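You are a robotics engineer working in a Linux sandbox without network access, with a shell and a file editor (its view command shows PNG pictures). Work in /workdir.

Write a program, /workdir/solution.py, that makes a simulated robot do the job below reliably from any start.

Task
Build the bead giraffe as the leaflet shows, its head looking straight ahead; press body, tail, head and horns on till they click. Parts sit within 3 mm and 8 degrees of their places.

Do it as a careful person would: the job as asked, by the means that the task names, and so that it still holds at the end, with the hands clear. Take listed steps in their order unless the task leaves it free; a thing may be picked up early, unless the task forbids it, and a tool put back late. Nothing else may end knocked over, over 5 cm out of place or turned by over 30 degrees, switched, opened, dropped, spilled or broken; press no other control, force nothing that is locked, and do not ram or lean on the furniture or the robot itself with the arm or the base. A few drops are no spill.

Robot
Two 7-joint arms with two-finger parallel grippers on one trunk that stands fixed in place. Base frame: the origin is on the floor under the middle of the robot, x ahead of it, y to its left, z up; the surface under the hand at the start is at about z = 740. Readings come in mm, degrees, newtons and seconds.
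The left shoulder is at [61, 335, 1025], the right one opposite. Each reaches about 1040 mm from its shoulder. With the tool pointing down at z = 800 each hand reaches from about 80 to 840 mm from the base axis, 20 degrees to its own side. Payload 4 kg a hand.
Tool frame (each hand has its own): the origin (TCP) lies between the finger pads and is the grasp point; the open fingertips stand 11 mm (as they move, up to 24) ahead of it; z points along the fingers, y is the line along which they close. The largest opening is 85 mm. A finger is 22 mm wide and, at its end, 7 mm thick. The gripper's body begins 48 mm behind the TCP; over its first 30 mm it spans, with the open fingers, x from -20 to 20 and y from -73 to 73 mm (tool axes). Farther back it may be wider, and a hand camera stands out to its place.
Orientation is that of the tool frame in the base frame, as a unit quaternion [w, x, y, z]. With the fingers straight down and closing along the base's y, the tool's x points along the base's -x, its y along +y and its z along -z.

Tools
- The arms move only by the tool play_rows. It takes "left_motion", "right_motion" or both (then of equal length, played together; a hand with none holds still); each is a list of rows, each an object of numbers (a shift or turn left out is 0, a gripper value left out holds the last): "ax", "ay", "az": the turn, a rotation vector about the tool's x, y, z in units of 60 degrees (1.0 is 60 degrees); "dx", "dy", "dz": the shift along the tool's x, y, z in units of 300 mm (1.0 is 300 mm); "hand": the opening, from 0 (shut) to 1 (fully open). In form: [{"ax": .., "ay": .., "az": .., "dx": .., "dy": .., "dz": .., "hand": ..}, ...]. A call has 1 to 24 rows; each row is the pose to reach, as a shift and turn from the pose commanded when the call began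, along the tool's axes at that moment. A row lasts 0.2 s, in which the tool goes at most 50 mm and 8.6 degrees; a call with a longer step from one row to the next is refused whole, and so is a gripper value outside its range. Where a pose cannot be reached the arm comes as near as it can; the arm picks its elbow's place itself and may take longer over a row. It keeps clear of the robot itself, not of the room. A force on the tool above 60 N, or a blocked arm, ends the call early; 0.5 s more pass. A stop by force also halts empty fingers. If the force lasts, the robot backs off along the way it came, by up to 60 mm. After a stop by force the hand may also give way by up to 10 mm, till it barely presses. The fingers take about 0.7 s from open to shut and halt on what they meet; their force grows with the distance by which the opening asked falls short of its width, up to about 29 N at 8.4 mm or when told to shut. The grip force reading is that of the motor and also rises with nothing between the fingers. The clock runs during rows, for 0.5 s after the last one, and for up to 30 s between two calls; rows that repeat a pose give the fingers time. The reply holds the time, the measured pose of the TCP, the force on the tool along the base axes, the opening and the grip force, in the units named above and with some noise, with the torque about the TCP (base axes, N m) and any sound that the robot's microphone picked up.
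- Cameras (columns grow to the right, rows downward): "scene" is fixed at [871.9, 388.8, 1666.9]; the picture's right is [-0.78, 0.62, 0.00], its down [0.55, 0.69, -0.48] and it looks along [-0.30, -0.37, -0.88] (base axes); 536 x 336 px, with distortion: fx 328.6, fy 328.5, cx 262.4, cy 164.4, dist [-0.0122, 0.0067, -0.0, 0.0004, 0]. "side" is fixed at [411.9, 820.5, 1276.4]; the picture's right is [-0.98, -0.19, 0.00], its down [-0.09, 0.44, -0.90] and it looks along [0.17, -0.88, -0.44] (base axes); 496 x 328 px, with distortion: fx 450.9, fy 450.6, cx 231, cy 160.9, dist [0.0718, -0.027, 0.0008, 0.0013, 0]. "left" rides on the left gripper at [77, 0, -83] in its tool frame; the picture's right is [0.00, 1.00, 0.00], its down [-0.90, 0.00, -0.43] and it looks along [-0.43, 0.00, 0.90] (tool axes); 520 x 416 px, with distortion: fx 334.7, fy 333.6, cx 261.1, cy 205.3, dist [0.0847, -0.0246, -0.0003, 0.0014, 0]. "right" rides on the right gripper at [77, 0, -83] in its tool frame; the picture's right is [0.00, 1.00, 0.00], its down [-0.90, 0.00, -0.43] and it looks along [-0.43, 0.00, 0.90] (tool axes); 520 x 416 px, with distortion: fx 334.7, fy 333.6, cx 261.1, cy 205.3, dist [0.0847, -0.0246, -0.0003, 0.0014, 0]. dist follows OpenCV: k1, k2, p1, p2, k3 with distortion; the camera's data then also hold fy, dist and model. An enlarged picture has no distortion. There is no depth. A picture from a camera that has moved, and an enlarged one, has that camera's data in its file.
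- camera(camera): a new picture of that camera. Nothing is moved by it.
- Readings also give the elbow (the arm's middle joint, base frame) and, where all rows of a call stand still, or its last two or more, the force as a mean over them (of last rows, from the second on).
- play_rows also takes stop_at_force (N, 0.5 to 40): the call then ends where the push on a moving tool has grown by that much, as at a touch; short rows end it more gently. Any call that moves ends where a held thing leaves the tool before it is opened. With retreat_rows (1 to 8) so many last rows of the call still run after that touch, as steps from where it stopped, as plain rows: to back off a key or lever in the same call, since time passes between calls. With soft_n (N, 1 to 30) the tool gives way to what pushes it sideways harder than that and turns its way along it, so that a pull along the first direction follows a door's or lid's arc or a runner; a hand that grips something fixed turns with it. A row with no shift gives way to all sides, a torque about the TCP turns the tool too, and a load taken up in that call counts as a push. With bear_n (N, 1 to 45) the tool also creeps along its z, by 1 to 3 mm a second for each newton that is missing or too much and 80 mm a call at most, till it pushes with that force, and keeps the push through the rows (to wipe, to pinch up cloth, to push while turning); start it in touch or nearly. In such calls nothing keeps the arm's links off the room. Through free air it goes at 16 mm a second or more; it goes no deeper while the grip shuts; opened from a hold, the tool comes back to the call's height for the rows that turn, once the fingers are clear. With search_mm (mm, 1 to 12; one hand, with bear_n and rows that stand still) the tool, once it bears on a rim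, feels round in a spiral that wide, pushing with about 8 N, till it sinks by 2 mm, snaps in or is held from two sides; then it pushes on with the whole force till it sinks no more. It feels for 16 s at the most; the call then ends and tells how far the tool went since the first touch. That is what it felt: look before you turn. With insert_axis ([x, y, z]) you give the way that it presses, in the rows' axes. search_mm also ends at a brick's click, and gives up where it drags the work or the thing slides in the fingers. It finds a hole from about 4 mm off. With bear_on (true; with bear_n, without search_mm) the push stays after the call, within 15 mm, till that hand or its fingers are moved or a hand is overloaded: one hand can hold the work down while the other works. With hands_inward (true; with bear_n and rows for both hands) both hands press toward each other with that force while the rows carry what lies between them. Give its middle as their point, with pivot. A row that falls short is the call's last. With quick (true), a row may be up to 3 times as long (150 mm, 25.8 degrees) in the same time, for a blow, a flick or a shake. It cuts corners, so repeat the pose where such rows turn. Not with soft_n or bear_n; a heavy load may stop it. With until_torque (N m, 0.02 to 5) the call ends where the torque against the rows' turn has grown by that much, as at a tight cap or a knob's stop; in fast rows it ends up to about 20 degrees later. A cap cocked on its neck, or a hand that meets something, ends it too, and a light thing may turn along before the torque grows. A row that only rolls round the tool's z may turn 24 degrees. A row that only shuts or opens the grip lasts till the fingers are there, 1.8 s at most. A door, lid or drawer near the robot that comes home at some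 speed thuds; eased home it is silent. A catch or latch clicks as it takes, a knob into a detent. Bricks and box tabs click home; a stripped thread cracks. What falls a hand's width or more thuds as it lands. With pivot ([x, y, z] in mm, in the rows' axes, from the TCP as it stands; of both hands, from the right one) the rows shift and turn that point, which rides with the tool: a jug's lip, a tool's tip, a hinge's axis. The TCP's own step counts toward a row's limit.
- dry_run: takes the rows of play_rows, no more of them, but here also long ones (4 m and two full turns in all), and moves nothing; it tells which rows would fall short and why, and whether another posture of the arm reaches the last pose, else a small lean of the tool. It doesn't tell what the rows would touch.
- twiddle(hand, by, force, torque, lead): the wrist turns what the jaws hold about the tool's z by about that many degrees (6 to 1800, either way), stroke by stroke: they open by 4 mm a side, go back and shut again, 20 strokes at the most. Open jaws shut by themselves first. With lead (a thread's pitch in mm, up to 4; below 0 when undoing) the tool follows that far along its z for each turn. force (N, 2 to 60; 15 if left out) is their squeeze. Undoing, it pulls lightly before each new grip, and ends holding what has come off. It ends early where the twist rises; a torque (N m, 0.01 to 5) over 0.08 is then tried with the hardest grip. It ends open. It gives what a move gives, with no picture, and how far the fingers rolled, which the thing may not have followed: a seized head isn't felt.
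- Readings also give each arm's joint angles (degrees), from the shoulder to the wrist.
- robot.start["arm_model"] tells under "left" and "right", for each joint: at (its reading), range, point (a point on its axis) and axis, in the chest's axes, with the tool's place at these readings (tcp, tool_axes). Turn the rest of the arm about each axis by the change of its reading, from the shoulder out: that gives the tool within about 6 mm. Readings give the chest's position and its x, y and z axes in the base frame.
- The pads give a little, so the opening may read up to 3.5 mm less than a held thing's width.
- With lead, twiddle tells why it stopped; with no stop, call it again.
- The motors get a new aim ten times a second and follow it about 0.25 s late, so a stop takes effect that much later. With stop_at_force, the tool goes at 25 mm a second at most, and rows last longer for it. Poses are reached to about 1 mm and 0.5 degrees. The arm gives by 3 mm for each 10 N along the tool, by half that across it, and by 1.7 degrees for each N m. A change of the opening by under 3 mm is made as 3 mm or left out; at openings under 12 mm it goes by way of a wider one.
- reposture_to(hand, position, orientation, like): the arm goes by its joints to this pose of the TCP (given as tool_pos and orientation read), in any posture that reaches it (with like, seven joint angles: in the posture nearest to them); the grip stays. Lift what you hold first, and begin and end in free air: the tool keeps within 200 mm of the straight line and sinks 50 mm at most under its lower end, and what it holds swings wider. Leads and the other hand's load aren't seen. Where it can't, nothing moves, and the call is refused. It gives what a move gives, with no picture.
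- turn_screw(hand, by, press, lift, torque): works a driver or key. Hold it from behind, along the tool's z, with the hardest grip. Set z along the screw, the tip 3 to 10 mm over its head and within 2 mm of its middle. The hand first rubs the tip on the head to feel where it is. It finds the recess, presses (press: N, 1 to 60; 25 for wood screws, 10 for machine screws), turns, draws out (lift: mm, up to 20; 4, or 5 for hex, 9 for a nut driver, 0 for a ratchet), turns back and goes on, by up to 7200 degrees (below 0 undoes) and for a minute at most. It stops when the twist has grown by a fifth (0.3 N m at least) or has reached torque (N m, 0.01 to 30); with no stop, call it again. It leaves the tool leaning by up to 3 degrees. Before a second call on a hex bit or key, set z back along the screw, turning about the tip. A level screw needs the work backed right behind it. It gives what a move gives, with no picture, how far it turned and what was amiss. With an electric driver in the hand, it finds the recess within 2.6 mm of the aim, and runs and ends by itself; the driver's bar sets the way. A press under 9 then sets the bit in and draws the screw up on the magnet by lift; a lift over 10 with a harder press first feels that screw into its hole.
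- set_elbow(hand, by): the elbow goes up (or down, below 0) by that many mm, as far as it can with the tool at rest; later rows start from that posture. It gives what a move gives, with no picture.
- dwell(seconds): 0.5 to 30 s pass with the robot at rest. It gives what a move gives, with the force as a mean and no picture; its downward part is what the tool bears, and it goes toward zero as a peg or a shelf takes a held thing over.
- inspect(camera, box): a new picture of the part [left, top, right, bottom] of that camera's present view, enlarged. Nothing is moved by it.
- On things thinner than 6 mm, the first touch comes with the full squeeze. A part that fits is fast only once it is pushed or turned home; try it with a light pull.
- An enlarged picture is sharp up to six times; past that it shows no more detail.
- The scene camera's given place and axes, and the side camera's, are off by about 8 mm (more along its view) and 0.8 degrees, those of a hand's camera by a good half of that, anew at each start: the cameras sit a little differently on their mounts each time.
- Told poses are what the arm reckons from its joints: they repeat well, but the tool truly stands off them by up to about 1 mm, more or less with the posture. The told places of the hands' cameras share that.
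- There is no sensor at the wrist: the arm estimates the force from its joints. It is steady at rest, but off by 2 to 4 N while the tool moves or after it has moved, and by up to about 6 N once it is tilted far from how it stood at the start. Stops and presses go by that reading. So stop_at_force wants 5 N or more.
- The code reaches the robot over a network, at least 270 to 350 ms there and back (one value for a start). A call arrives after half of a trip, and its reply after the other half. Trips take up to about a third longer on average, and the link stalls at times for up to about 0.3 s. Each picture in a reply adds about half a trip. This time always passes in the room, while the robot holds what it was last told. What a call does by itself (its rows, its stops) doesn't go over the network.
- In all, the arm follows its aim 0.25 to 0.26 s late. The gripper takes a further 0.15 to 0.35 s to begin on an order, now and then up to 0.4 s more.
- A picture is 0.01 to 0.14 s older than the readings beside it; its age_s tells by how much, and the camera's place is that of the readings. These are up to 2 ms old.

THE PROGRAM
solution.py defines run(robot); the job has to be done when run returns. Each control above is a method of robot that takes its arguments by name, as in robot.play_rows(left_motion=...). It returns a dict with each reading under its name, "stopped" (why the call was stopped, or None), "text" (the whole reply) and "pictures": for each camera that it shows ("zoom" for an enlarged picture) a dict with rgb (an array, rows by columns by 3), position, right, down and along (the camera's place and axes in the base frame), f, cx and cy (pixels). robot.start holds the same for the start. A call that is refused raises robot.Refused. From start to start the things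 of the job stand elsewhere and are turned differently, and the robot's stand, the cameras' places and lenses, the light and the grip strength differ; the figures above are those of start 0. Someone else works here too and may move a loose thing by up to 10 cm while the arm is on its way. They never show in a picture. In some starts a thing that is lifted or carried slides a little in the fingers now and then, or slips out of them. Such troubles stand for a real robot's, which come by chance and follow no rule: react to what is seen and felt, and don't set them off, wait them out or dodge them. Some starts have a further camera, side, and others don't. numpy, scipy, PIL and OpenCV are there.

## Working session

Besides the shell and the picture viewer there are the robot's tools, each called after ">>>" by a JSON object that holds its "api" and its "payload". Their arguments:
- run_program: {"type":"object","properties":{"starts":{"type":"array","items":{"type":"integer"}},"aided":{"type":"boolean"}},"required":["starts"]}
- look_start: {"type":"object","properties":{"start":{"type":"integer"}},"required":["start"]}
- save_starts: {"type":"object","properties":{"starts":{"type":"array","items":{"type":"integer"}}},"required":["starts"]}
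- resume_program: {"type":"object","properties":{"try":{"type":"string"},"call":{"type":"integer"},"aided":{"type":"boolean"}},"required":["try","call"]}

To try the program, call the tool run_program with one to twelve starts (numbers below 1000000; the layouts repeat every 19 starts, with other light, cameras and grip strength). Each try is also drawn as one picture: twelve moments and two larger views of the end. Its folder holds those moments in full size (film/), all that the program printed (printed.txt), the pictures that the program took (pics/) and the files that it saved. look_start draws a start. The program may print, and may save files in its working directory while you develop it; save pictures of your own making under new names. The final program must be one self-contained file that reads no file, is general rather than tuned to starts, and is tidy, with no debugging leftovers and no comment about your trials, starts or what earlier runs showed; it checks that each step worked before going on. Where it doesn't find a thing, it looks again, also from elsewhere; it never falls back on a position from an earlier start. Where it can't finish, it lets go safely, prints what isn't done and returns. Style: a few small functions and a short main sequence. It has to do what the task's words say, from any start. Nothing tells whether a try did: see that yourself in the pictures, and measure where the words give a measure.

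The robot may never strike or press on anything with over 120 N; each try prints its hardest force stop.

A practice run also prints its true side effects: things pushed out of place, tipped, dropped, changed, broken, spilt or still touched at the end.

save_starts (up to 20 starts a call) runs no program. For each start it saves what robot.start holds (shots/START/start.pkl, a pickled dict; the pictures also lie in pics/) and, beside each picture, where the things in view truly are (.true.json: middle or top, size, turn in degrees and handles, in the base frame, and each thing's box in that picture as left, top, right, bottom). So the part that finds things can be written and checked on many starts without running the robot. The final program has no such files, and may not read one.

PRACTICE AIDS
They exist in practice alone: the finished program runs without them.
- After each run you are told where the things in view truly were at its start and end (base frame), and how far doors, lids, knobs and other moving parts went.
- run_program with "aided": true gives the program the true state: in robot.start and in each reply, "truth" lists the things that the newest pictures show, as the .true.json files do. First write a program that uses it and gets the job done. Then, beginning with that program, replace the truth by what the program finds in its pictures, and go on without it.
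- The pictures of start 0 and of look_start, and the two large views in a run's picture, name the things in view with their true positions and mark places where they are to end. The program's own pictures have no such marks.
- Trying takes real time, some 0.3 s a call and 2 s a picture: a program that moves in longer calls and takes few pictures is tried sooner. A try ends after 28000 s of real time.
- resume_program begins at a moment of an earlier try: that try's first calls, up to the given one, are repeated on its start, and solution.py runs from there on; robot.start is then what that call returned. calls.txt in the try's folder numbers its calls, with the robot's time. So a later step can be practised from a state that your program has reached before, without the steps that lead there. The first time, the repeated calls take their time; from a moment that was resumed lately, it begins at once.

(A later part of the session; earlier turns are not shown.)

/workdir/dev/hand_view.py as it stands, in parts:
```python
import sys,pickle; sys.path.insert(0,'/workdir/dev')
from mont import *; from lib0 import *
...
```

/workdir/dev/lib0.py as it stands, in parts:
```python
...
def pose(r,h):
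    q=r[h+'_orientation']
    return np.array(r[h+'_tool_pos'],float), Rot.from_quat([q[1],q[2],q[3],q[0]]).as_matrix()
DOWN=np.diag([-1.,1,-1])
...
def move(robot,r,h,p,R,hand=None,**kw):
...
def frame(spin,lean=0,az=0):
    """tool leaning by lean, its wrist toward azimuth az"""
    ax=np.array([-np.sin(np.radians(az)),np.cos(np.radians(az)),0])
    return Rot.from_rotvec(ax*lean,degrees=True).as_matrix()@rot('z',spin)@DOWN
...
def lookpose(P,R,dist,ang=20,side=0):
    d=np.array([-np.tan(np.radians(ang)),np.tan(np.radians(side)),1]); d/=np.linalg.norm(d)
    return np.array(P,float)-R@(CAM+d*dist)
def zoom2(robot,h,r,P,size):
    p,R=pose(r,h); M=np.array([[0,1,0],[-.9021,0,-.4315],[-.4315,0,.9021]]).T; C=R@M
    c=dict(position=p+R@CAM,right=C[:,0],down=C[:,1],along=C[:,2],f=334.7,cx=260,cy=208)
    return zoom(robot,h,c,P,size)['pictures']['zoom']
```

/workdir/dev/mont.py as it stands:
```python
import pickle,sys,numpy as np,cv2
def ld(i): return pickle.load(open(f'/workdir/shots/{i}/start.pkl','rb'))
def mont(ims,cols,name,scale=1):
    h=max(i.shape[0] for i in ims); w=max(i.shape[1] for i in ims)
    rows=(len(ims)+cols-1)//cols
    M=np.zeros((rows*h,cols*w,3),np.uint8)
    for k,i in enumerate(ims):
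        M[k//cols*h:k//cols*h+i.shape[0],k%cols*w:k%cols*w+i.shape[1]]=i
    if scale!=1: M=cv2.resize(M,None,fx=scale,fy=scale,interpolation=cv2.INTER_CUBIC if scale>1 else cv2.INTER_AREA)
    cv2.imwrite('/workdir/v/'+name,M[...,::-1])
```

View /workdir/v/a.png

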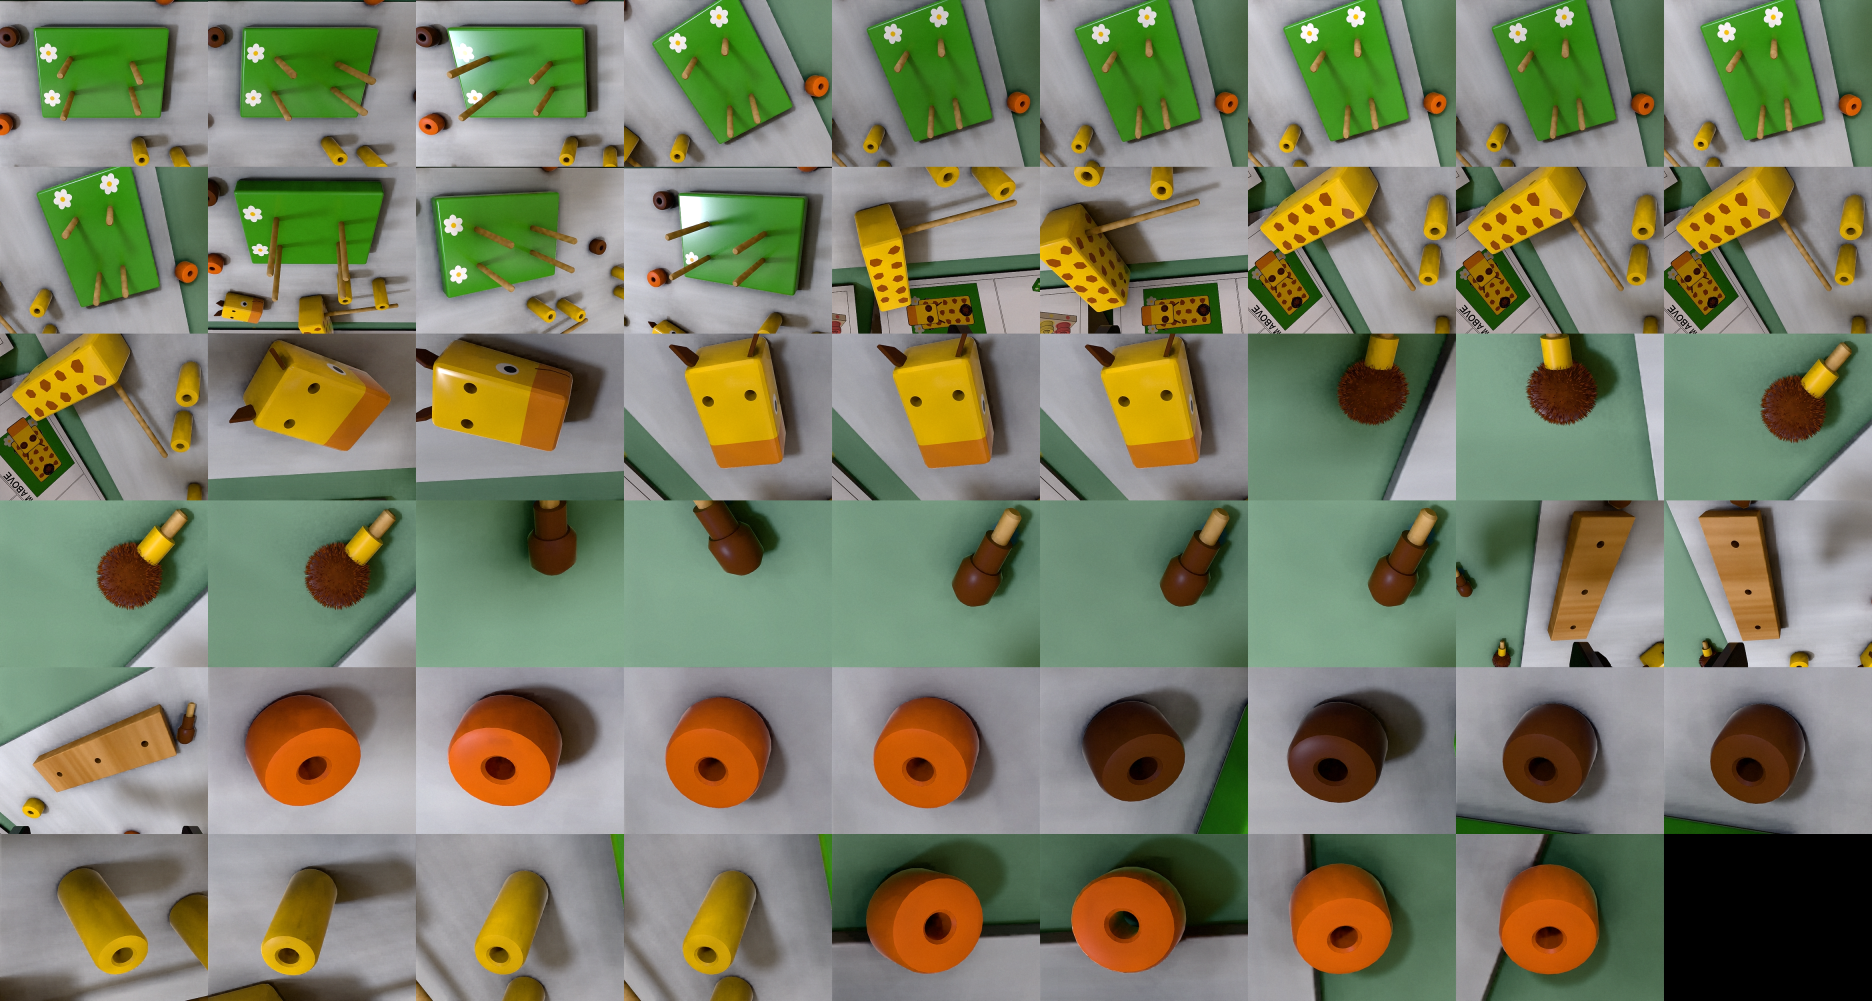

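```bash
cd /workdir; D=$(ls -d runs/* | tail -1); tail -n +19 $D/printed.txt | cut -c1-250; python3 -c "
import pickle,numpy as np
o=pickle.load(open('dev/views0.pkl','rb'))
for c in o['base']+o['body']: print(c['position'],c['along'],c['right'])"; grep -c . $D/calls.txt; sed -n 28,50p $D/calls.txt
```

```text
[100, 100, 200, 300] 2.10 times; it has an f, cx and cy of its own (417, 520, 3) 702.6 489.9 219.4
[ 462.8  -44.9 1060.1] [ 4.303e-01  1.000e-04 -9.027e-01] [-2.2e-03  1.0e+00 -9.0e-04]
[ 467.8 -138.5 1045.3] [ 4.303e-01  1.000e-04 -9.028e-01] [-2.2e-03  1.0e+00 -8.0e-04]
[ 467.6   46.6 1045.4] [ 0.4305 -0.     -0.9026] [-0.0021  1.     -0.0011]
[ 499.  -108.1 1060.7] [ 0.2191  0.3714 -0.9023] [-0.8645  0.5026 -0.003 ]
[ 509.6 -114.8 1060.2] [ 0.1456  0.4088 -0.9009] [-0.9461  0.3238 -0.0059]
[ 509.  -114.2 1059.2] [ 0.1453  0.409  -0.9009] [-0.9461  0.3238 -0.0057]
[ 508.3 -114.7 1059.5] [ 0.1421  0.4101 -0.9009] [-0.9488  0.3159 -0.0059]
[ 506.2 -115.4 1058.3] [ 0.1494  0.4124 -0.8987] [-0.9514  0.3075 -0.0171]
[ 505.5 -118.3 1057.2] [ 0.1473  0.4191 -0.8959] [-0.9559  0.2931 -0.0201]
[ 504.7 -117.1 1057. ] [ 0.1472  0.4189 -0.896 ] [-0.956   0.293  -0.0201]
[337.7 -45.7 987.9] [ 0.8262 -0.0034 -0.5634] [-0.0012  1.     -0.0078]
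[ 462.8 -181.3 1024.2] [ 0.4297  0.4502 -0.7827] [-1.000e-04  8.669e-01  4.986e-01]
[ 463.9   69.5 1034.8] [ 0.4323 -0.3812 -0.8172] [ 0.0011  0.9064 -0.4223]
[538.8 -91.3 961.3] [ 0.7345  0.105  -0.6705] [-0.0257  0.9915  0.1272]
[535.7  67.2 982.3] [ 0.735   0.1125 -0.6687] [-0.0264  0.9901  0.1376]
[ 598.8 -117.9  972.8] [ 0.4477  0.6278 -0.6368] [-0.8926  0.3571 -0.2755]
[ 598.8 -117.9  972.8] [ 0.4476  0.6278 -0.6368] [-0.8926  0.3571 -0.2754]
[ 598.8 -117.9  972.8] [ 0.4476  0.6278 -0.6368] [-0.8926  0.3571 -0.2754]
[ 598.8 -117.9  972.8] [ 0.4476  0.6278 -0.6368] [-0.8926  0.3571 -0.2754]
179
28 41.0 s dwell
29 41.4 s inspect
30 44.1 s play_rows
31 45.5 s dwell
32 45.8 s inspect
33 47.7 s play_rows
34 49.0 s dwell
35 49.3 s inspect
36 50.5 s play_rows
37 51.9 s dwell
38 52.2 s inspect
39 53.4 s play_rows
40 54.8 s dwell
41 55.1 s inspect
42 56.3 s play_rows
43 57.7 s dwell
44 58.0 s inspect
45 59.2 s play_rows
46 60.6 s dwell
47 60.9 s inspect
48 62.1 s play_rows
49 63.4 s dwell
50 63.8 s inspect
```

```bash
cd /workdir; cat > solution.py <<'E'
import sys; sys.path.insert(0,'/workdir/dev')
from lib0 import *
def run(robot):
    r=robot.start
    r=move(robot,r,'left',[400,450,1080],DOWN)
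    h='right'
    r=move(robot,r,h,[500,-150,950],DOWN); r=robot.dwell(seconds=1)
    P=np.array([500,-150,950.]); L=[]
    for d in [(0,0,0)]*3+[(0,0,5)]*4+[(0,0,-5)]*3+[(.3,0,0)]*5+[(-.3,0,0)]*5+[(0,.3,0)]*4+[(0,0,20),(0,0,-20)]*2:
        r=robot.play_rows(right_motion=[dict(dx=d[0]/300,dy=d[1]/300,dz=d[2]/300)]*2); P=P+DOWN@d
        L.append(f"{d}{np.round(pose(r,h)[0]-P,1)}")
    print(' '.join(L).replace('  ',' '))
    out={}
    def views(name,P,size,L):
        nonlocal r
        for spin,lean,az,dist,ang,side in L:
            R=frame(-spin,lean,az)
            r=move(robot,r,h,lookpose(P,R,dist,ang,side),R)
            if 'out of reach' in r['text']: print('reach',name,spin,r['right_joint angles'])
            r=robot.dwell(seconds=.5)
            out.setdefault(name,[]).append(zoom2(robot,h,r,P,size))
    views('base',[535,-45,790],170,[(0,0,0,280,15,0),(0,0,0,280,15,20),(0,0,0,280,15,-20),(60,0,0,280,15,0),(120,0,0,280,15,0),(180,0,0,280,15,0),(240,0,0,280,15,0),(180,30,180,280,15,0),(120,30,270,280,15,0),(90,30,120,280,15,0),(0,30,180,280,15,0),(0,30,270,280,15,0),(0,25,90,280,15,0)])
    S=[(0,15,200,240,20,22),(0,15,200,240,20,-22),(90,20,220,240,20,0),(180,25,200,240,20,0),(90,30,270,240,20,0)]
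    views('body',[715,20,773],190,[(a,b+8,c,300,20,e*.8) for a,b,c,_,_,e in S]+[(170,40,230,300,20,0),(260,30,230,300,20,0)]+[(170,40,230,300,20,0),(90,30,220,300,20,0)])
    views('head',[697,-148,760],90,S)
    views('tail',[678,-378,750],60,S)
    views('horn',[575,-420,746],55,S)
    views('block',[565,-305,755],150,S[:4])
    views('neck',[598,-168,754],40,S[:4][::-1])
    views('hoof',[495,-144,754],40,S[:4])
    views('leg',[627,2,768],60,S[:4][::-1])
    views('tilted',[450,21,751],40,S[:4])
    pickle.dump(out,open('views.pkl','wb'))
E
```

```text
(no output)
```

>>> {"api": "run_program", "payload": {"starts": [0], "aided": true}}

```text
start 0: the program ran to its end; ended at 303 s after 202 calls; force stops 0; side effects: none; picture: runs/008_start0/film.png
truly, at the start (base frame, mm): giraffe base middle [535.0, -45.0, 793.0], turned -90.0 degrees; hoof bead middle [395.0, 123.0, 748.0], turned 171.0 degrees; leg bead middle [627.0, 2.0, 768.0], turned 114.0 degrees; hoof bead middle [495.0, -144.0, 754.0], turned -121.0 degrees; leg bead middle [641.0, 53.0, 768.0], turned -108.0 degrees; hoof bead middle [292.0, 116.0, 748.0], turned 31.0 degrees; leg bead middle [609.0, 158.0, 768.0], turned 62.0 degrees; hoof bead middle [561.0, 106.0, 754.0], turned 99.0 degrees; leg bead middle [646.0, 171.0, 768.0], turned 0.0 degrees; neck bead middle [379.0, -2.0, 748.0], turned 77.0 degrees; neck bead middle [384.0, -176.0, 748.0], turned 68.0 degrees; neck bead middle [450.0, 21.0, 751.0], turned -37.0 degrees; neck bead middle [446.0, -127.0, 748.0], turned 168.0 degrees; neck bead middle [598.0, -168.0, 754.0], turned 118.0 degrees; neck bead middle [691.0, -263.0, 754.0], turned 69.0 degrees; giraffe body middle [713.0, 21.0, 773.0],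 turned -166.0 degrees
truly, at the end (base frame, mm): giraffe base middle [535.0, -45.0, 793.0], turned -90.0 degrees; hoof bead middle [395.0, 123.0, 748.0], turned 171.0 degrees; leg bead middle [627.0, 2.0, 768.0], turned 114.0 degrees; hoof bead middle [495.0, -144.0, 754.0], turned -121.0 degrees; leg bead middle [641.0, 53.0, 768.0], turned -108.0 degrees; hoof bead middle [292.0, 116.0, 748.0], turned 31.0 degrees; leg bead middle [609.0, 158.0, 768.0], turned 62.0 degrees; hoof bead middle [561.0, 106.0, 754.0], turned 99.0 degrees; leg bead middle [646.0, 171.0, 768.0], turned 0.0 degrees; neck bead middle [379.0, -2.0, 748.0], turned 77.0 degrees; neck bead middle [384.0, -176.0, 748.0], turned 68.0 degrees; neck bead middle [450.0, 21.0, 751.0], turned -37.0 degrees; neck bead middle [446.0, -127.0, 748.0], turned 168.0 degrees; neck bead middle [598.0, -168.0, 754.0], turned 118.0 degrees; neck bead middle [691.0, -263.0, 754.0], turned 69.0 degrees; giraffe body middle [713.0, 21.0, 773.0], turned -166.0 degrees
(0, 0, 0)[-0.3 0.2 -0.2] (0, 0, 0)[-0.3 0.2 -0.2] (0, 0, 0)[-0.3 0.2 -0.2] (0, 0, 5)[-0.3 0.5 0.4] (0, 0, 5)[0.1 0. 0.2] (0, 0, 5)[ 0.  0.1 -0.2] (0, 0, 5)[-0.2 0. -0.3] (0, 0, -5)[-0.1 0.1 -0.1] (0, 0, -5)[-0.4 0.  0.3] (0, 0, -5)[-0.4 0.2 0. ] (0.3, 0, 0)[-0.1 0.2 -0.2] (0.3, 0, 0)[ 0.2 0.2 -0.1] (0.3, 0, 0)[ 0.5 0.2 -0.1] (0.3, 0, 0)[-0.8 -0.1 -0.1] (0.3, 0, 0)[-0.5 -0.1 -0.3] (-0.3, 0, 0)[-0.8 -0.1 -0.2] (-0.3, 0, 0)[-1.1 -0.1 -0.2] (-0.3, 0, 0)[-0.2 0.  0. ] (-0.3, 0, 0)[-0.5 0.  0.1] (-0.3, 0, 0)[-0.8 0.  0.1] (0, 0.3, 0)[-0.4 0.7 0.1] (0, 0.3, 0)[-0.4 0.3 0.2] (0, 0.3, 0)[-0.4 -0.  0.2] (0, 0.3, 0)[-0.4 -0.3 0.2] (0, 0, 20)[-0.6 0.3 0. ] (0, 0, -20)[-0.1 0.1 0.3] (0, 0, 20)[-0.2 0.4 0. ] (0, 0, -20)[-0.3 0.4 -0.5]
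```

```bash
cd /workdir; D=$(ls -d runs/* | tail -1); cp $D/views.pkl dev/views0.pkl; python3 -c "
import sys; sys.path.insert(0,'dev')
from mont import *
o=pickle.load(open('dev/views0.pkl','rb'))
mont([np.clip(c['rgb']*1.4,0,255).astype(np.uint8) for k in o for c in o[k]],10,'a.png',.3)"
```

```text
(no output)
```

View /workdir/v/a.png

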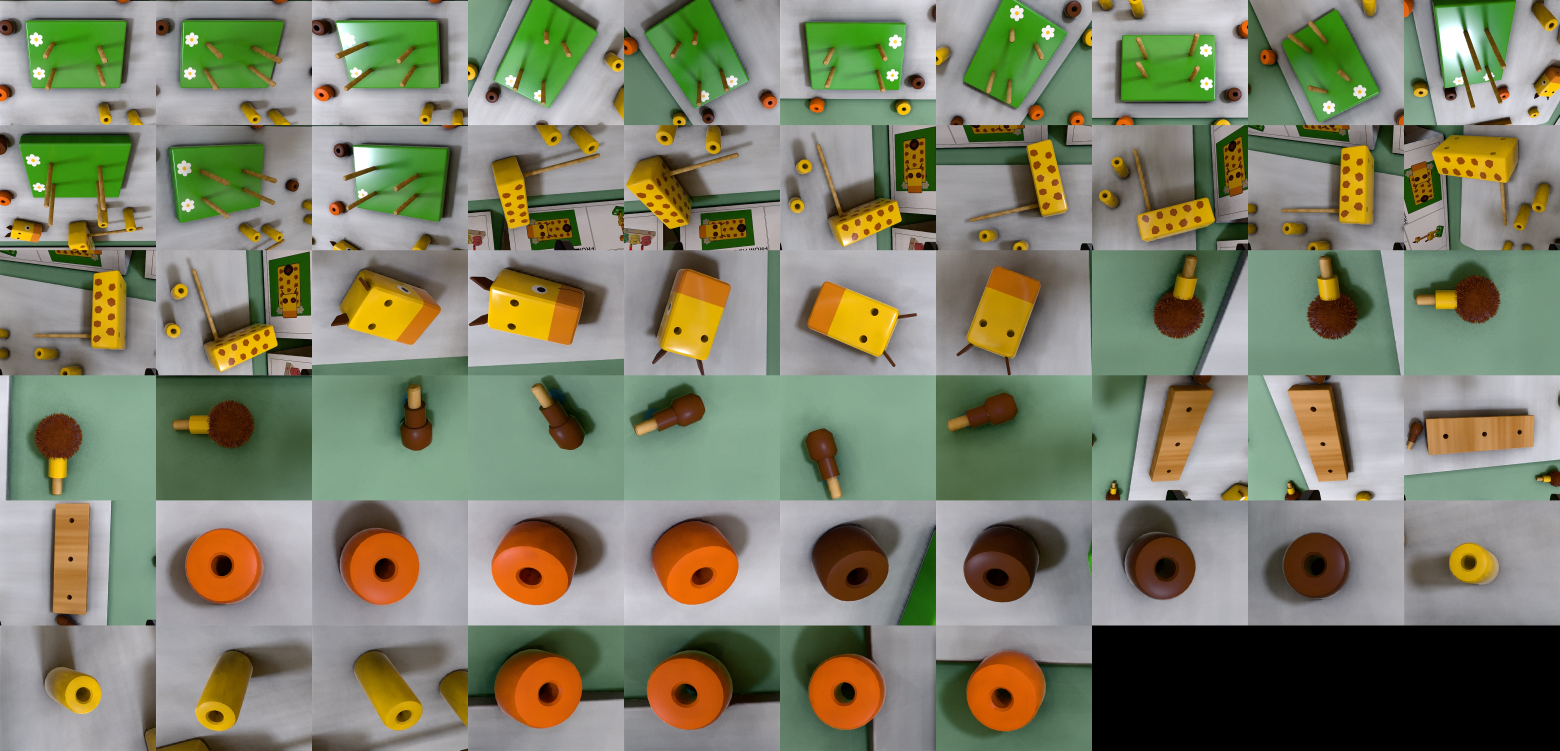

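```bash
cd /workdir; mkdir -p src; cat > dev/p0.py <<'E'
import numpy as np, cv2
from scipy.spatial.transform import Rotation
from scipy.optimize import least_squares
def turn(v): return cv2.Rodrigues(np.asarray(v,float))[0]
def pose(p=(0,0,0),R=np.eye(3)):
    T=np.eye(4); T[:3,:3]=R; T[:3,3]=p; return T
def apply(T,P): return P@T[:3,:3].T+T[:3,3]
def inv(T): return pose(-T[:3,:3].T@T[:3,3],T[:3,:3].T)
def rot(ax,d): return Rotation.from_euler(ax,d,degrees=True).as_matrix()
def ramp(x,a,b): return np.clip((x-a)/(b-a),0,1)
WARM,YELLOW,RED,WOOD,GREEN,DARK=range(6)
def channels(rgb,gain):
    im=cv2.GaussianBlur(rgb.astype(np.float32)*gain.astype(np.float32),(0,0),.7)+2
    h,s,v=cv2.split(cv2.cvtColor(im,cv2.COLOR_RGB2HSV))
    h=(h+60)%360-60
    warm=ramp(s,.22,.52)*ramp(h,-15,-5)*ramp(h,75,58)
    return [warm, warm*ramp(h,34,42)*ramp(s,.45,.7), warm*ramp(h,39,32)*ramp(s,.35,.6),
            ramp(s,.18,.40)*ramp(h,22,28)*ramp(h,62,44)*ramp(s,.9,.74), ramp(s,.3,.6)*ramp(h,62,80)*ramp(h,140,125), -np.log(v)/.6]
class View:
    def __init__(s,c,gain=np.ones(3)):
        s.told=pose(c['position'],Rotation.from_matrix(np.stack([c['right'],c['down'],c['along']],1)).as_matrix())
        s.f=c['f']; s.c=np.array([c['cx'],c['cy']]); s.rgb=c['rgb']; s.ch=channels(c['rgb'],gain); s.T=s.told
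    def project(s,P):
        Q=(P-s.T[:3,3])@s.T[:3,:3]
        return Q[:,:2]/Q[:,2:]*s.f+s.c,Q
def lathe(prof,x=0,y=0,n=32):
    a=np.arange(n)*2*np.pi/n
    return np.concatenate([np.c_[x+r*np.cos(a),y+r*np.sin(a),np.full(n,z)] for r,z in prof])
def cyl(r,z0,z1,c=0,x=0,y=0): return lathe([(r-c,z0),(r,z0+c),(r,z1-c),(r-c,z1)],x,y)
def box(lo,hi,c=0):
    lo,hi=np.array(lo,float),np.array(hi,float); S=np.array([[i,j,k] for i in(-1,1) for j in(-1,1) for k in(-1,1)])
    return np.concatenate([(lo+hi)/2+S*((hi-lo)/2-c*(1-e)) for e in np.eye(3)])
def edges(view,shape,T,reach,step=1.5):
    out=[]
    for P,col,*nrm in shape:
        X=apply(T,P); uv,Q=view.project(X)
        if nrm and (T[:3,2]*nrm[0])@(view.T[:3,3]-X[0])<.3*np.linalg.norm(view.T[:3,3]-X[0]): continue
        px=view.f/Q[:,2].mean()
        i=cv2.convexHull(uv.astype(np.float32),returnPoints=False)[:,0]; j=np.roll(i,-1)
        d=uv[j]-uv[i]; L=np.hypot(*d.T); cum=np.r_[0,np.cumsum(L)]
        n=int(np.clip(cum[-1]/px/step,16,120)); s=(np.arange(n)+.5)*cum[-1]/n
        k=np.searchsorted(cum,s)-1; t=((s-cum[k])/L[k])[:,None]
        Y=X[i[k]]*(1-t)+X[j[k]]*t; u,Q=view.project(Y)
        N=np.c_[d[k,1],-d[k,0]]/L[k,None]
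        m,w=10,3; ds=max(reach*px/m,.6); o=np.arange(-m-w,m+w+1)*ds
        pts=(u[:,None]+N[:,None]*o[None,:,None]).astype(np.float32)
        prof=cv2.remap(view.ch[col],pts,None,cv2.INTER_LINEAR,borderMode=cv2.BORDER_REPLICATE)
        c=np.cumsum(np.pad(prof,((0,0),(1,0))),1)
        r=((c[:,w:-w-1]-c[:,:-2*w-1])-(c[:,2*w+1:]-c[:,w+1:-w]))/w
        b=np.argmax(r*(1-.3*(np.arange(-m,m+1)/m)**2),1); a=np.arange(n); st=np.clip(r[a,b],0,1)
        g=np.clip(prof[:,:-1]-prof[:,1:],0,None); win=g[a[:,None],b[:,None]+np.arange(2*w)]**2+1e-9
        off=((win*(np.arange(2*w)-w+.5)).sum(1)/win.sum(1)+b-m)*ds
        ok=(u>2).all(1)&(u<np.array(view.rgb.shape[1::-1])-3).all(1)
        G=np.c_[N,-(N*Q[:,:2]).sum(1)/Q[:,2]]@view.T[:3,:3].T
        out.append(np.c_[Y,G,off*Q[:,2]/view.f,st*ok*(st>.25),u,N,off])
    return np.concatenate(out)
def fit(shape,T,views,reaches=(8,8,5,5,3,3,1.5,1.5,1,1),step=1.5):
    mid=np.concatenate([s[0] for s in shape]); size=np.ptp(mid,axis=0).max()/2; mid=mid.mean(0)
    for reach in reaches:
        E=np.concatenate([edges(v,shape,T,reach,step) for v in views]); c=apply(T,mid)
        J=np.c_[E[:,3:6],np.cross(E[:,:3]-c,E[:,3:6])/size]; x=np.zeros(6)
        for _ in range(3):
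            w=E[:,7]/(1+((E[:,6]-J@x)/(reach*.3))**2)
            x=np.linalg.solve(J.T@(J*w[:,None])+.3*np.eye(6),J.T@(w*E[:,6]))
        R=turn(x[3:]/size); T=pose(c+x[:3]-R@c,R)@T
    return T,np.mean(E[:,7]/(1+(E[:,6]/.4)**2))
def draw(view,shape,T,reach=1):
    im=np.clip(view.rgb*1.4,0,255).astype(np.uint8); E=edges(view,shape,T,reach,.7)
    for e in E:
        u=np.round(e[8:10]).astype(int)
        if 0<=u[0]<520 and 0<=u[1]<416: cv2.circle(im,tuple(map(int,u)),1,(0,0,255) if e[7]>0 and abs(e[6])<.4 else (255,0,255),-1)
    return im
def small(x): return pose(x[:3],turn(np.asarray(x[3:])/100))
def measure(make,p0,T,views,iters=8,names=None,perview=False):
    """fit the shape's parameters and the pose together"""
    p=np.array(p0,float); Ts=[T]*len(views)
    for it in range(iters):
        reach=[3,3,2,2,1,1,1,1,1,1,1,1][it]
        if perview: Ts=[fit(make(*p),t,[v],(reach,)*2)[0] for t,v in zip(Ts,views)]
        else: T=fit(make(*p),T,views,(reach,)*2)[0]; Ts=[T]*len(views)
        rows=[]
        for v,t in zip(views,Ts):
            for k,s in enumerate(make(*p)):
                try: E=edges(v,[s],t,reach,.7)
                except ValueError: continue
                def sup(q): 
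                    u,Q=v.project(apply(t,make(*q)[k][0])); return (E[:,10:12]@u.T).max(1)*Q[:,2].mean()/v.f
                s0=sup(p); D=np.stack([(sup(p+e*.02)-s0)/.02 for e in np.eye(len(p))],1)
                c=t[:3,3]; J=np.c_[E[:,3:6],np.cross(E[:,:3]-c,E[:,3:6])/30]
                if perview:
                    Z=np.zeros((len(E),6*len(views))); i=views.index(v); Z[:,6*i:6*i+6]=J; J=Z
                rows.append(np.c_[E[:,6],E[:,7],D,J])
        A=np.concatenate(rows); w=A[:,1]/(1+(A[:,0]/(.25*reach))**2); J=A[:,2:]
        x=np.linalg.solve(J.T@(J*w[:,None])+1*np.eye(J.shape[1]),J.T@(w*A[:,0])); p+=x[:len(p)]
    print(dict(zip(make.__code__.co_varnames,np.round(p,2).tolist())),'mad',np.round(np.median(abs(A[A[:,1]>0,0])),3))
    return p,Ts[0]
E
cat > dev/cal0.py <<'E'
import sys,pickle; sys.path.insert(0,'/workdir/dev')
from p0 import *; from mont import mont
np.set_printoptions(precision=2,suppress=True,linewidth=200)
o=pickle.load(open('/workdir/dev/views0.pkl','rb'))
V={k:[View(c) for c in o[k]] for k in o}
def base(h,c,xf,xr,y,r,top,cc): return [(box([-70,-50,0],[70,50,h],c),GREEN)]+[(lathe([(r,h),(r,top-cc),(r-cc,top)],x,s*y),WOOD) for x in(xf,xr) for s in(-1,1)]
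p=[18,1.5,36,-36,18,3,94,1]
T0=pose([535,-45,746],rot('z',-90))
Ts=[fit(base(*p),fit(base(*p)[:1],T0,[v],(12,12,8,8,4))[0],[v]) for v in V['base']]
def handeye(Ts,views):
    K=box([-50,-35,0],[50,35,90])[:8]
    def res(x): return np.concatenate([(apply(v.told@small(x[:6])@inv(v.T)@T,K)-apply(T0@small(x[6:]),K)).ravel() for T,v in zip(Ts,views)])
    s=least_squares(res,np.zeros(12),loss='soft_l1',f_scale=.5); print(s.x, '\n',s.fun.reshape(len(views),-1,3).mean(1).T,s.fun.reshape(len(views),-1).std(1)); return small(s.x[:6]),T0@small(s.x[6:])
print([round(t[1],2) for t in Ts]); D,B=handeye([t[0] for t in Ts],V['base'])
for k in V:
    for v in V[k]: v.T=v.told@D
p,_=measure(base,p,B,V['base'],perview=True)
Ts=[fit(base(*p),B,[v],(2,1,1,1,1)) for v in V['base']]
mont([draw(v,base(*p),t[0]) for v,t in list(zip(V['base'],Ts))[1::2]],3,'a.png')
D,B=handeye([t[0] for t in Ts],V['base'])
pickle.dump(D,open('/workdir/dev/D0.pkl','wb'))
E
time python3 dev/cal0.py
```

```text
[np.float64(0.33), np.float64(0.32), np.float64(0.31), np.float64(0.31), np.float64(0.32), np.float64(0.28), np.float64(0.3), np.float64(0.32), np.float64(0.37), np.float64(0.21), np.float64(0.27), np.float64(0.3), np.float64(0.27)]
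[ 2.16  4.25 -3.54  1.96  0.57  0.5   0.29  0.55  0.81 -0.   -1.94 -0.68] 
 [[ 3.89  0.06  0.15 -0.74 -0.14 -5.68  0.56  3.67  0.72 -0.84 -0.13 -0.21  0.51]
 [-1.92  0.71 -1.44 -0.03  0.14 -1.07  0.23 -1.03 -1.2   5.48  0.46  1.79 -0.15]
 [ 1.52 -0.1  -2.55  0.39 -0.25  1.91  1.43  1.79 -0.05  2.19  0.74 -1.99 -1.56]] [4.17 0.47 1.36 0.58 0.34 5.31 0.88 3.33 1.59 2.79 0.73 1.82 1.02]
{'h': 18.02, 'c': 2.27, 'xf': 33.44, 'xr': -38.75, 'y': 18.95, 'r': 2.74, 'top': 95.79, 'cc': 0.81} mad 0.194
[ 2.93  2.93 -1.9   1.86  0.34  0.42  0.18  0.58 -0.65  0.4   0.07 -0.55] 
 [[ 0.31  0.13  0.08 -0.35  0.04 -0.64  0.05  0.91  0.26  0.67 -0.46 -0.89  0.34]
 [ 0.2   0.22 -0.99  0.2   0.26 -0.24 -0.26  0.03  0.    1.47 -0.4   0.17 -0.28]
 [-1.51  0.06 -1.66  1.22  0.64 -2.02  0.53 -1.32  0.72 -0.7   1.56  0.12 -0.52]] [0.9  0.59 1.29 0.73 0.34 0.81 0.43 1.35 0.97 2.35 1.08 1.35 0.93]
real	0m4.790s
user	0m4.906s
sys	0m0.696s
```

View /workdir/v/a.png

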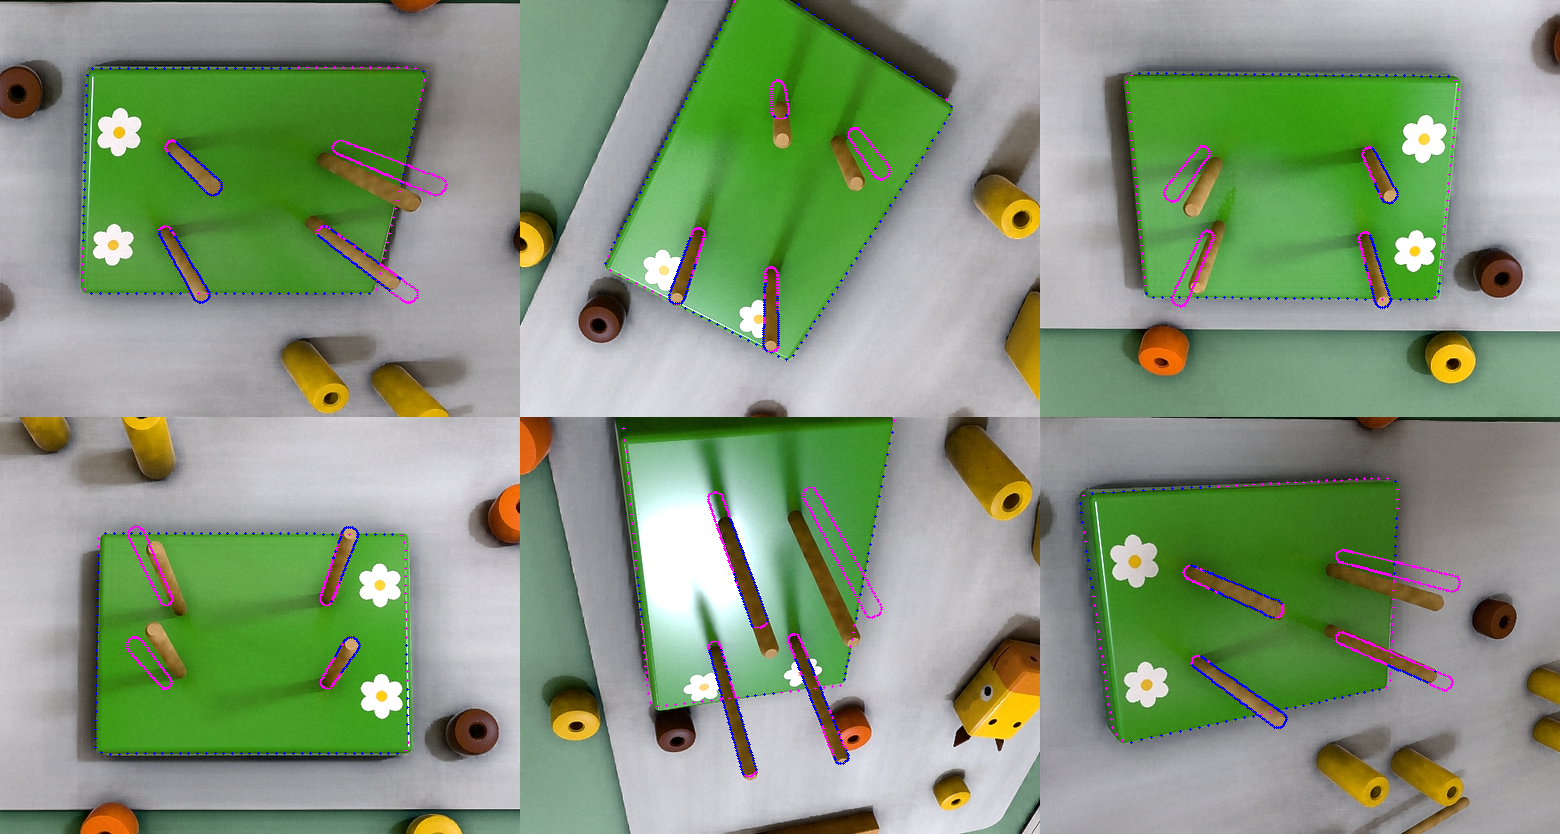

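```bash
cd /workdir; sed -i 's/^def base(.*/def base(h,c,xf,xr,y,yr,r,top,cc): return [(box([-70,-50,0],[70,50,h],c),GREEN)]+[(lathe([(r,h),(r,top-cc),(r-cc,top)],x,s*w),WOOD) for x,w in((xf,y),(xr,yr)) for s in(-1,1)]/; s/^p=\[18.*/p=[18,2,33,-33,19,14,3,94,1]/' dev/cal0.py; cat >> dev/cal0.py <<'E'
for k in V:
    for v in V[k]: v.T=v.told@D
p,_=measure(base,p,B,V['base'],perview=True)
E
python3 dev/cal0.py
```

```text
[np.float64(0.54), np.float64(0.59), np.float64(0.5), np.float64(0.46), np.float64(0.47), np.float64(0.43), np.float64(0.56), np.float64(0.53), np.float64(0.61), np.float64(0.44), np.float64(0.43), np.float64(0.54), np.float64(0.42)]
[ 2.12  1.53 -3.62  1.22  0.69  0.23  0.16  0.59  0.32  0.38  0.67 -0.08] 
 [[ 0.2   0.05  0.22 -0.41  0.11 -0.42 -0.07  0.63  0.26  0.08 -1.11 -0.12  0.23]
 [ 0.25  0.57 -1.1   0.2   0.25  0.15 -0.37  0.02 -0.31 -0.45 -0.46  0.46  0.03]
 [-1.21 -0.22 -0.96  1.38  1.04 -0.89  0.69 -1.32  0.68  0.45  1.98 -0.71 -0.4 ]] [0.78 0.42 0.97 0.75 0.45 0.54 0.49 1.03 0.62 0.63 1.36 0.66 0.45]
{'h': 20.38, 'c': 2.41, 'xf': 33.49, 'xr': -33.1, 'y': 19.21, 'yr': 14.12, 'r': 2.73, 'top': 94.35, 'cc': 1.04} mad 0.126
[ 2.57  0.36 -5.78  0.61  0.53  0.25  0.51  0.43  0.51  0.2   0.23 -0.19] 
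 [[ 0.13  0.04  0.11 -0.37  0.23 -0.33 -0.05  0.24  0.26 -0.   -1.17 -0.24  0.47]
 [ 0.22  1.25 -1.38  0.34  0.37  0.14 -0.03  0.01 -0.4  -0.41 -0.3   0.27 -0.3 ]
 [-0.43 -0.18 -0.91  1.28  1.04 -0.09  0.67 -0.9   0.62 -0.01  1.5  -0.56 -0.94]] [0.32 0.63 0.72 0.71 0.38 0.33 0.35 0.56 0.43 0.24 1.12 0.37 0.64]
{'h': 20.81, 'c': 2.45, 'xf': 33.56, 'xr': -33.09, 'y': 19.22, 'yr': 14.13, 'r': 2.74, 'top': 94.46, 'cc': 0.83} mad 0.125
```

View /workdir/v/a.png

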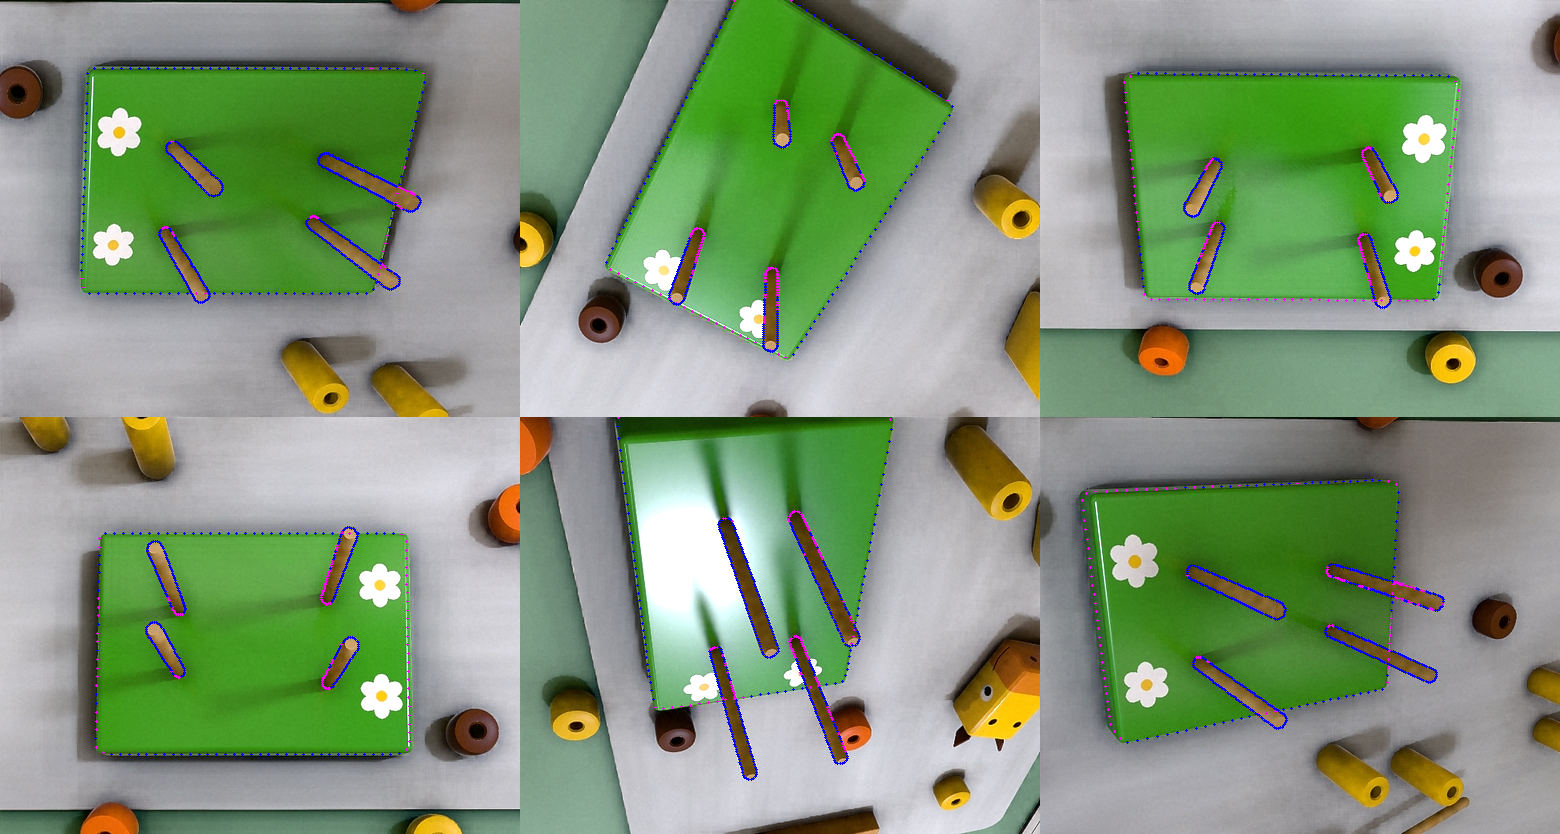

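```bash
cd /workdir; python3 - <<'E'
s=open('dev/p0.py').read()
s=s.replace("""        ok=(u>2)""","""        if reach<=1.5:
            o=off[:,None]+np.arange(-6,7)*.5
            pts=(u[:,None]+N[:,None]*o[:,:,None]).astype(np.float32)
            pr=cv2.remap(view.im,pts,None,cv2.INTER_LINEAR,borderMode=cv2.BORDER_REPLICATE)
            g=((pr[:,2:]-pr[:,:-2])**2).sum(2)**2*np.hanning(13)[1:-1]**.5+1e-9
            off=(g*o[:,1:-1]).sum(1)/g.sum(1)
        ok=(u>2)""")
s=s.replace("s.T=s.told\n","s.T=s.told; s.im=cv2.GaussianBlur(c['rgb'].astype(np.float32),(0,0),.6)\n")
open('dev/p0.py','w').write(s)
s=open('dev/cal0.py').read()
s=s.replace("top,cc): return [","top,cc,fx,fy,fr): return [(lathe([(fr,h)],fx,s*fy),YELLOW) for s in(-1,1)][:0]+[").replace("94,1]","94,1,56,22,3]").replace("for s in(-1,1)]\np=","for s in(-1,1)]+[(lathe([(fr,h)],fx,s*fy),YELLOW) for s in(-1,1)]\np=").replace("p=[18,2","p=[20,2")
open('dev/cal0.py','w').write(s)
E
python3 dev/cal0.py
```

```text
[np.float64(0.54), np.float64(0.63), np.float64(0.47), np.float64(0.48), np.float64(0.47), np.float64(0.45), np.float64(0.66), np.float64(0.56), np.float64(0.66), np.float64(0.49), np.float64(0.5), np.float64(0.59), np.float64(0.4)]
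[ 2.45  0.34 -4.07  0.76  0.56  0.19  0.7   0.27 -0.09  0.05  0.3  -0.11] 
 [[-0.04  0.    0.06 -0.16  0.09 -0.17  0.02  0.26  0.2  -0.04  0.02 -0.54  0.13]
 [ 0.11  0.75 -0.54  0.01  0.17  0.14 -0.03 -0.07  0.01 -0.03 -0.43 -0.23  0.22]
 [-0.62 -0.25 -0.57  0.3   0.25  0.09 -0.29 -0.52 -0.35  0.67  0.96  0.35  0.16]] [0.35 0.45 0.36 0.22 0.08 0.47 0.14 0.43 0.3  0.38 0.59 0.39 0.22]
{'h': 20.4, 'c': 2.14, 'xf': 33.45, 'xr': -32.94, 'y': 19.14, 'yr': 14.09, 'r': 2.98, 'top': 94.42, 'cc': 1.23, 'fx': 56.65, 'fy': 25.16, 'fr': 2.42} mad 0.07
[ 2.59 -0.01 -4.93  0.57  0.51  0.2   0.63  0.31 -0.01  0.11  0.05 -0.14] 
 [[-0.03 -0.06  0.   -0.19  0.1   0.09 -0.03  0.18  0.2  -0.04 -0.1  -0.39  0.27]
 [ 0.06  0.9  -0.77 -0.    0.14  0.13  0.09 -0.11 -0.09 -0.09 -0.4   0.02  0.14]
 [-0.22 -0.02 -0.41  0.61  0.45 -0.24 -0.26 -0.32 -0.14  0.58  0.84 -0.09 -0.11]] [0.14 0.45 0.35 0.36 0.16 0.19 0.15 0.25 0.16 0.32 0.53 0.19 0.19]
{'h': 20.61, 'c': 2.17, 'xf': 33.47, 'xr': -32.94, 'y': 19.14, 'yr': 14.09, 'r': 2.98, 'top': 94.66, 'cc': 1.3, 'fx': 56.66, 'fy': 25.16, 'fr': 2.42} mad 0.069
```

```bash
cd /workdir; python3 - <<'E'
s=open('dev/cal0.py').read()
import re
s=re.sub(r"def base\(.*","""def base(L,W,h,c,r,top,cc,fx,fy,fr): return [(box([-L,-W,0],[L,W,h],c),GREEN)]+[(lathe([(r,h),(r,top-cc),(r-cc,top)],x,s*w),WOOD) for x,w in((33,19),(-33,14)) for s in(-1,1)]+[(lathe([(fr,h)],fx,s*fy),YELLOW) for s in(-1,1)]""",s)
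s=re.sub(r"p=\[20.*","p=[70,50,20,2,3,94,1,56,25,2.4]",s)
open('dev/cal0.py','w').write(s)
E
python3 dev/cal0.py
```

```text
[np.float64(0.59), np.float64(0.68), np.float64(0.48), np.float64(0.5), np.float64(0.51), np.float64(0.52), np.float64(0.74), np.float64(0.62), np.float64(0.73), np.float64(0.5), np.float64(0.55), np.float64(0.65), np.float64(0.41)]
[ 2.57  0.13 -4.    0.68  0.51  0.21  0.79  0.33  0.02  0.13  0.19 -0.13] 
 [[-0.07 -0.03  0.04 -0.16  0.06  0.17 -0.04  0.17  0.16 -0.04  0.05 -0.49  0.12]
 [ 0.08  0.62 -0.48 -0.    0.13  0.13  0.04 -0.1  -0.03 -0.06 -0.4  -0.16  0.27]
 [-0.25 -0.15 -0.66  0.3   0.25  0.03 -0.4  -0.39 -0.45  0.53  0.91  0.19  0.18]] [0.17 0.37 0.36 0.21 0.09 0.15 0.21 0.32 0.34 0.32 0.55 0.31 0.22]
{'L': 69.71, 'W': 49.59, 'h': 20.4, 'c': 2.0, 'r': 2.96, 'top': 93.78, 'cc': 1.05, 'fx': 56.12, 'fy': 25.0, 'fr': 2.41} mad 0.072
[ 2.43 -0.33 -3.19  0.57  0.57  0.19  0.74  0.32  0.11  0.11  0.18 -0.07] 
 [[-0.04 -0.06  0.01 -0.23  0.14 -0.02 -0.03  0.16  0.17 -0.12  0.15 -0.38  0.22]
 [-0.    0.27 -0.18  0.01  0.15  0.08  0.02 -0.17 -0.06  0.13 -0.43 -0.03  0.14]
 [-0.18 -0.07 -0.43  0.88  0.64 -0.49 -0.18 -0.25 -0.34  0.79  0.54 -0.09 -0.01]] [0.11 0.17 0.22 0.48 0.24 0.3  0.09 0.22 0.23 0.39 0.4  0.17 0.15]
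{'L': 69.68, 'W': 49.57, 'h': 20.39, 'c': 1.98, 'r': 2.96, 'top': 93.7, 'cc': 1.06, 'fx': 56.1, 'fy': 25.0, 'fr': 2.41} mad 0.072
```

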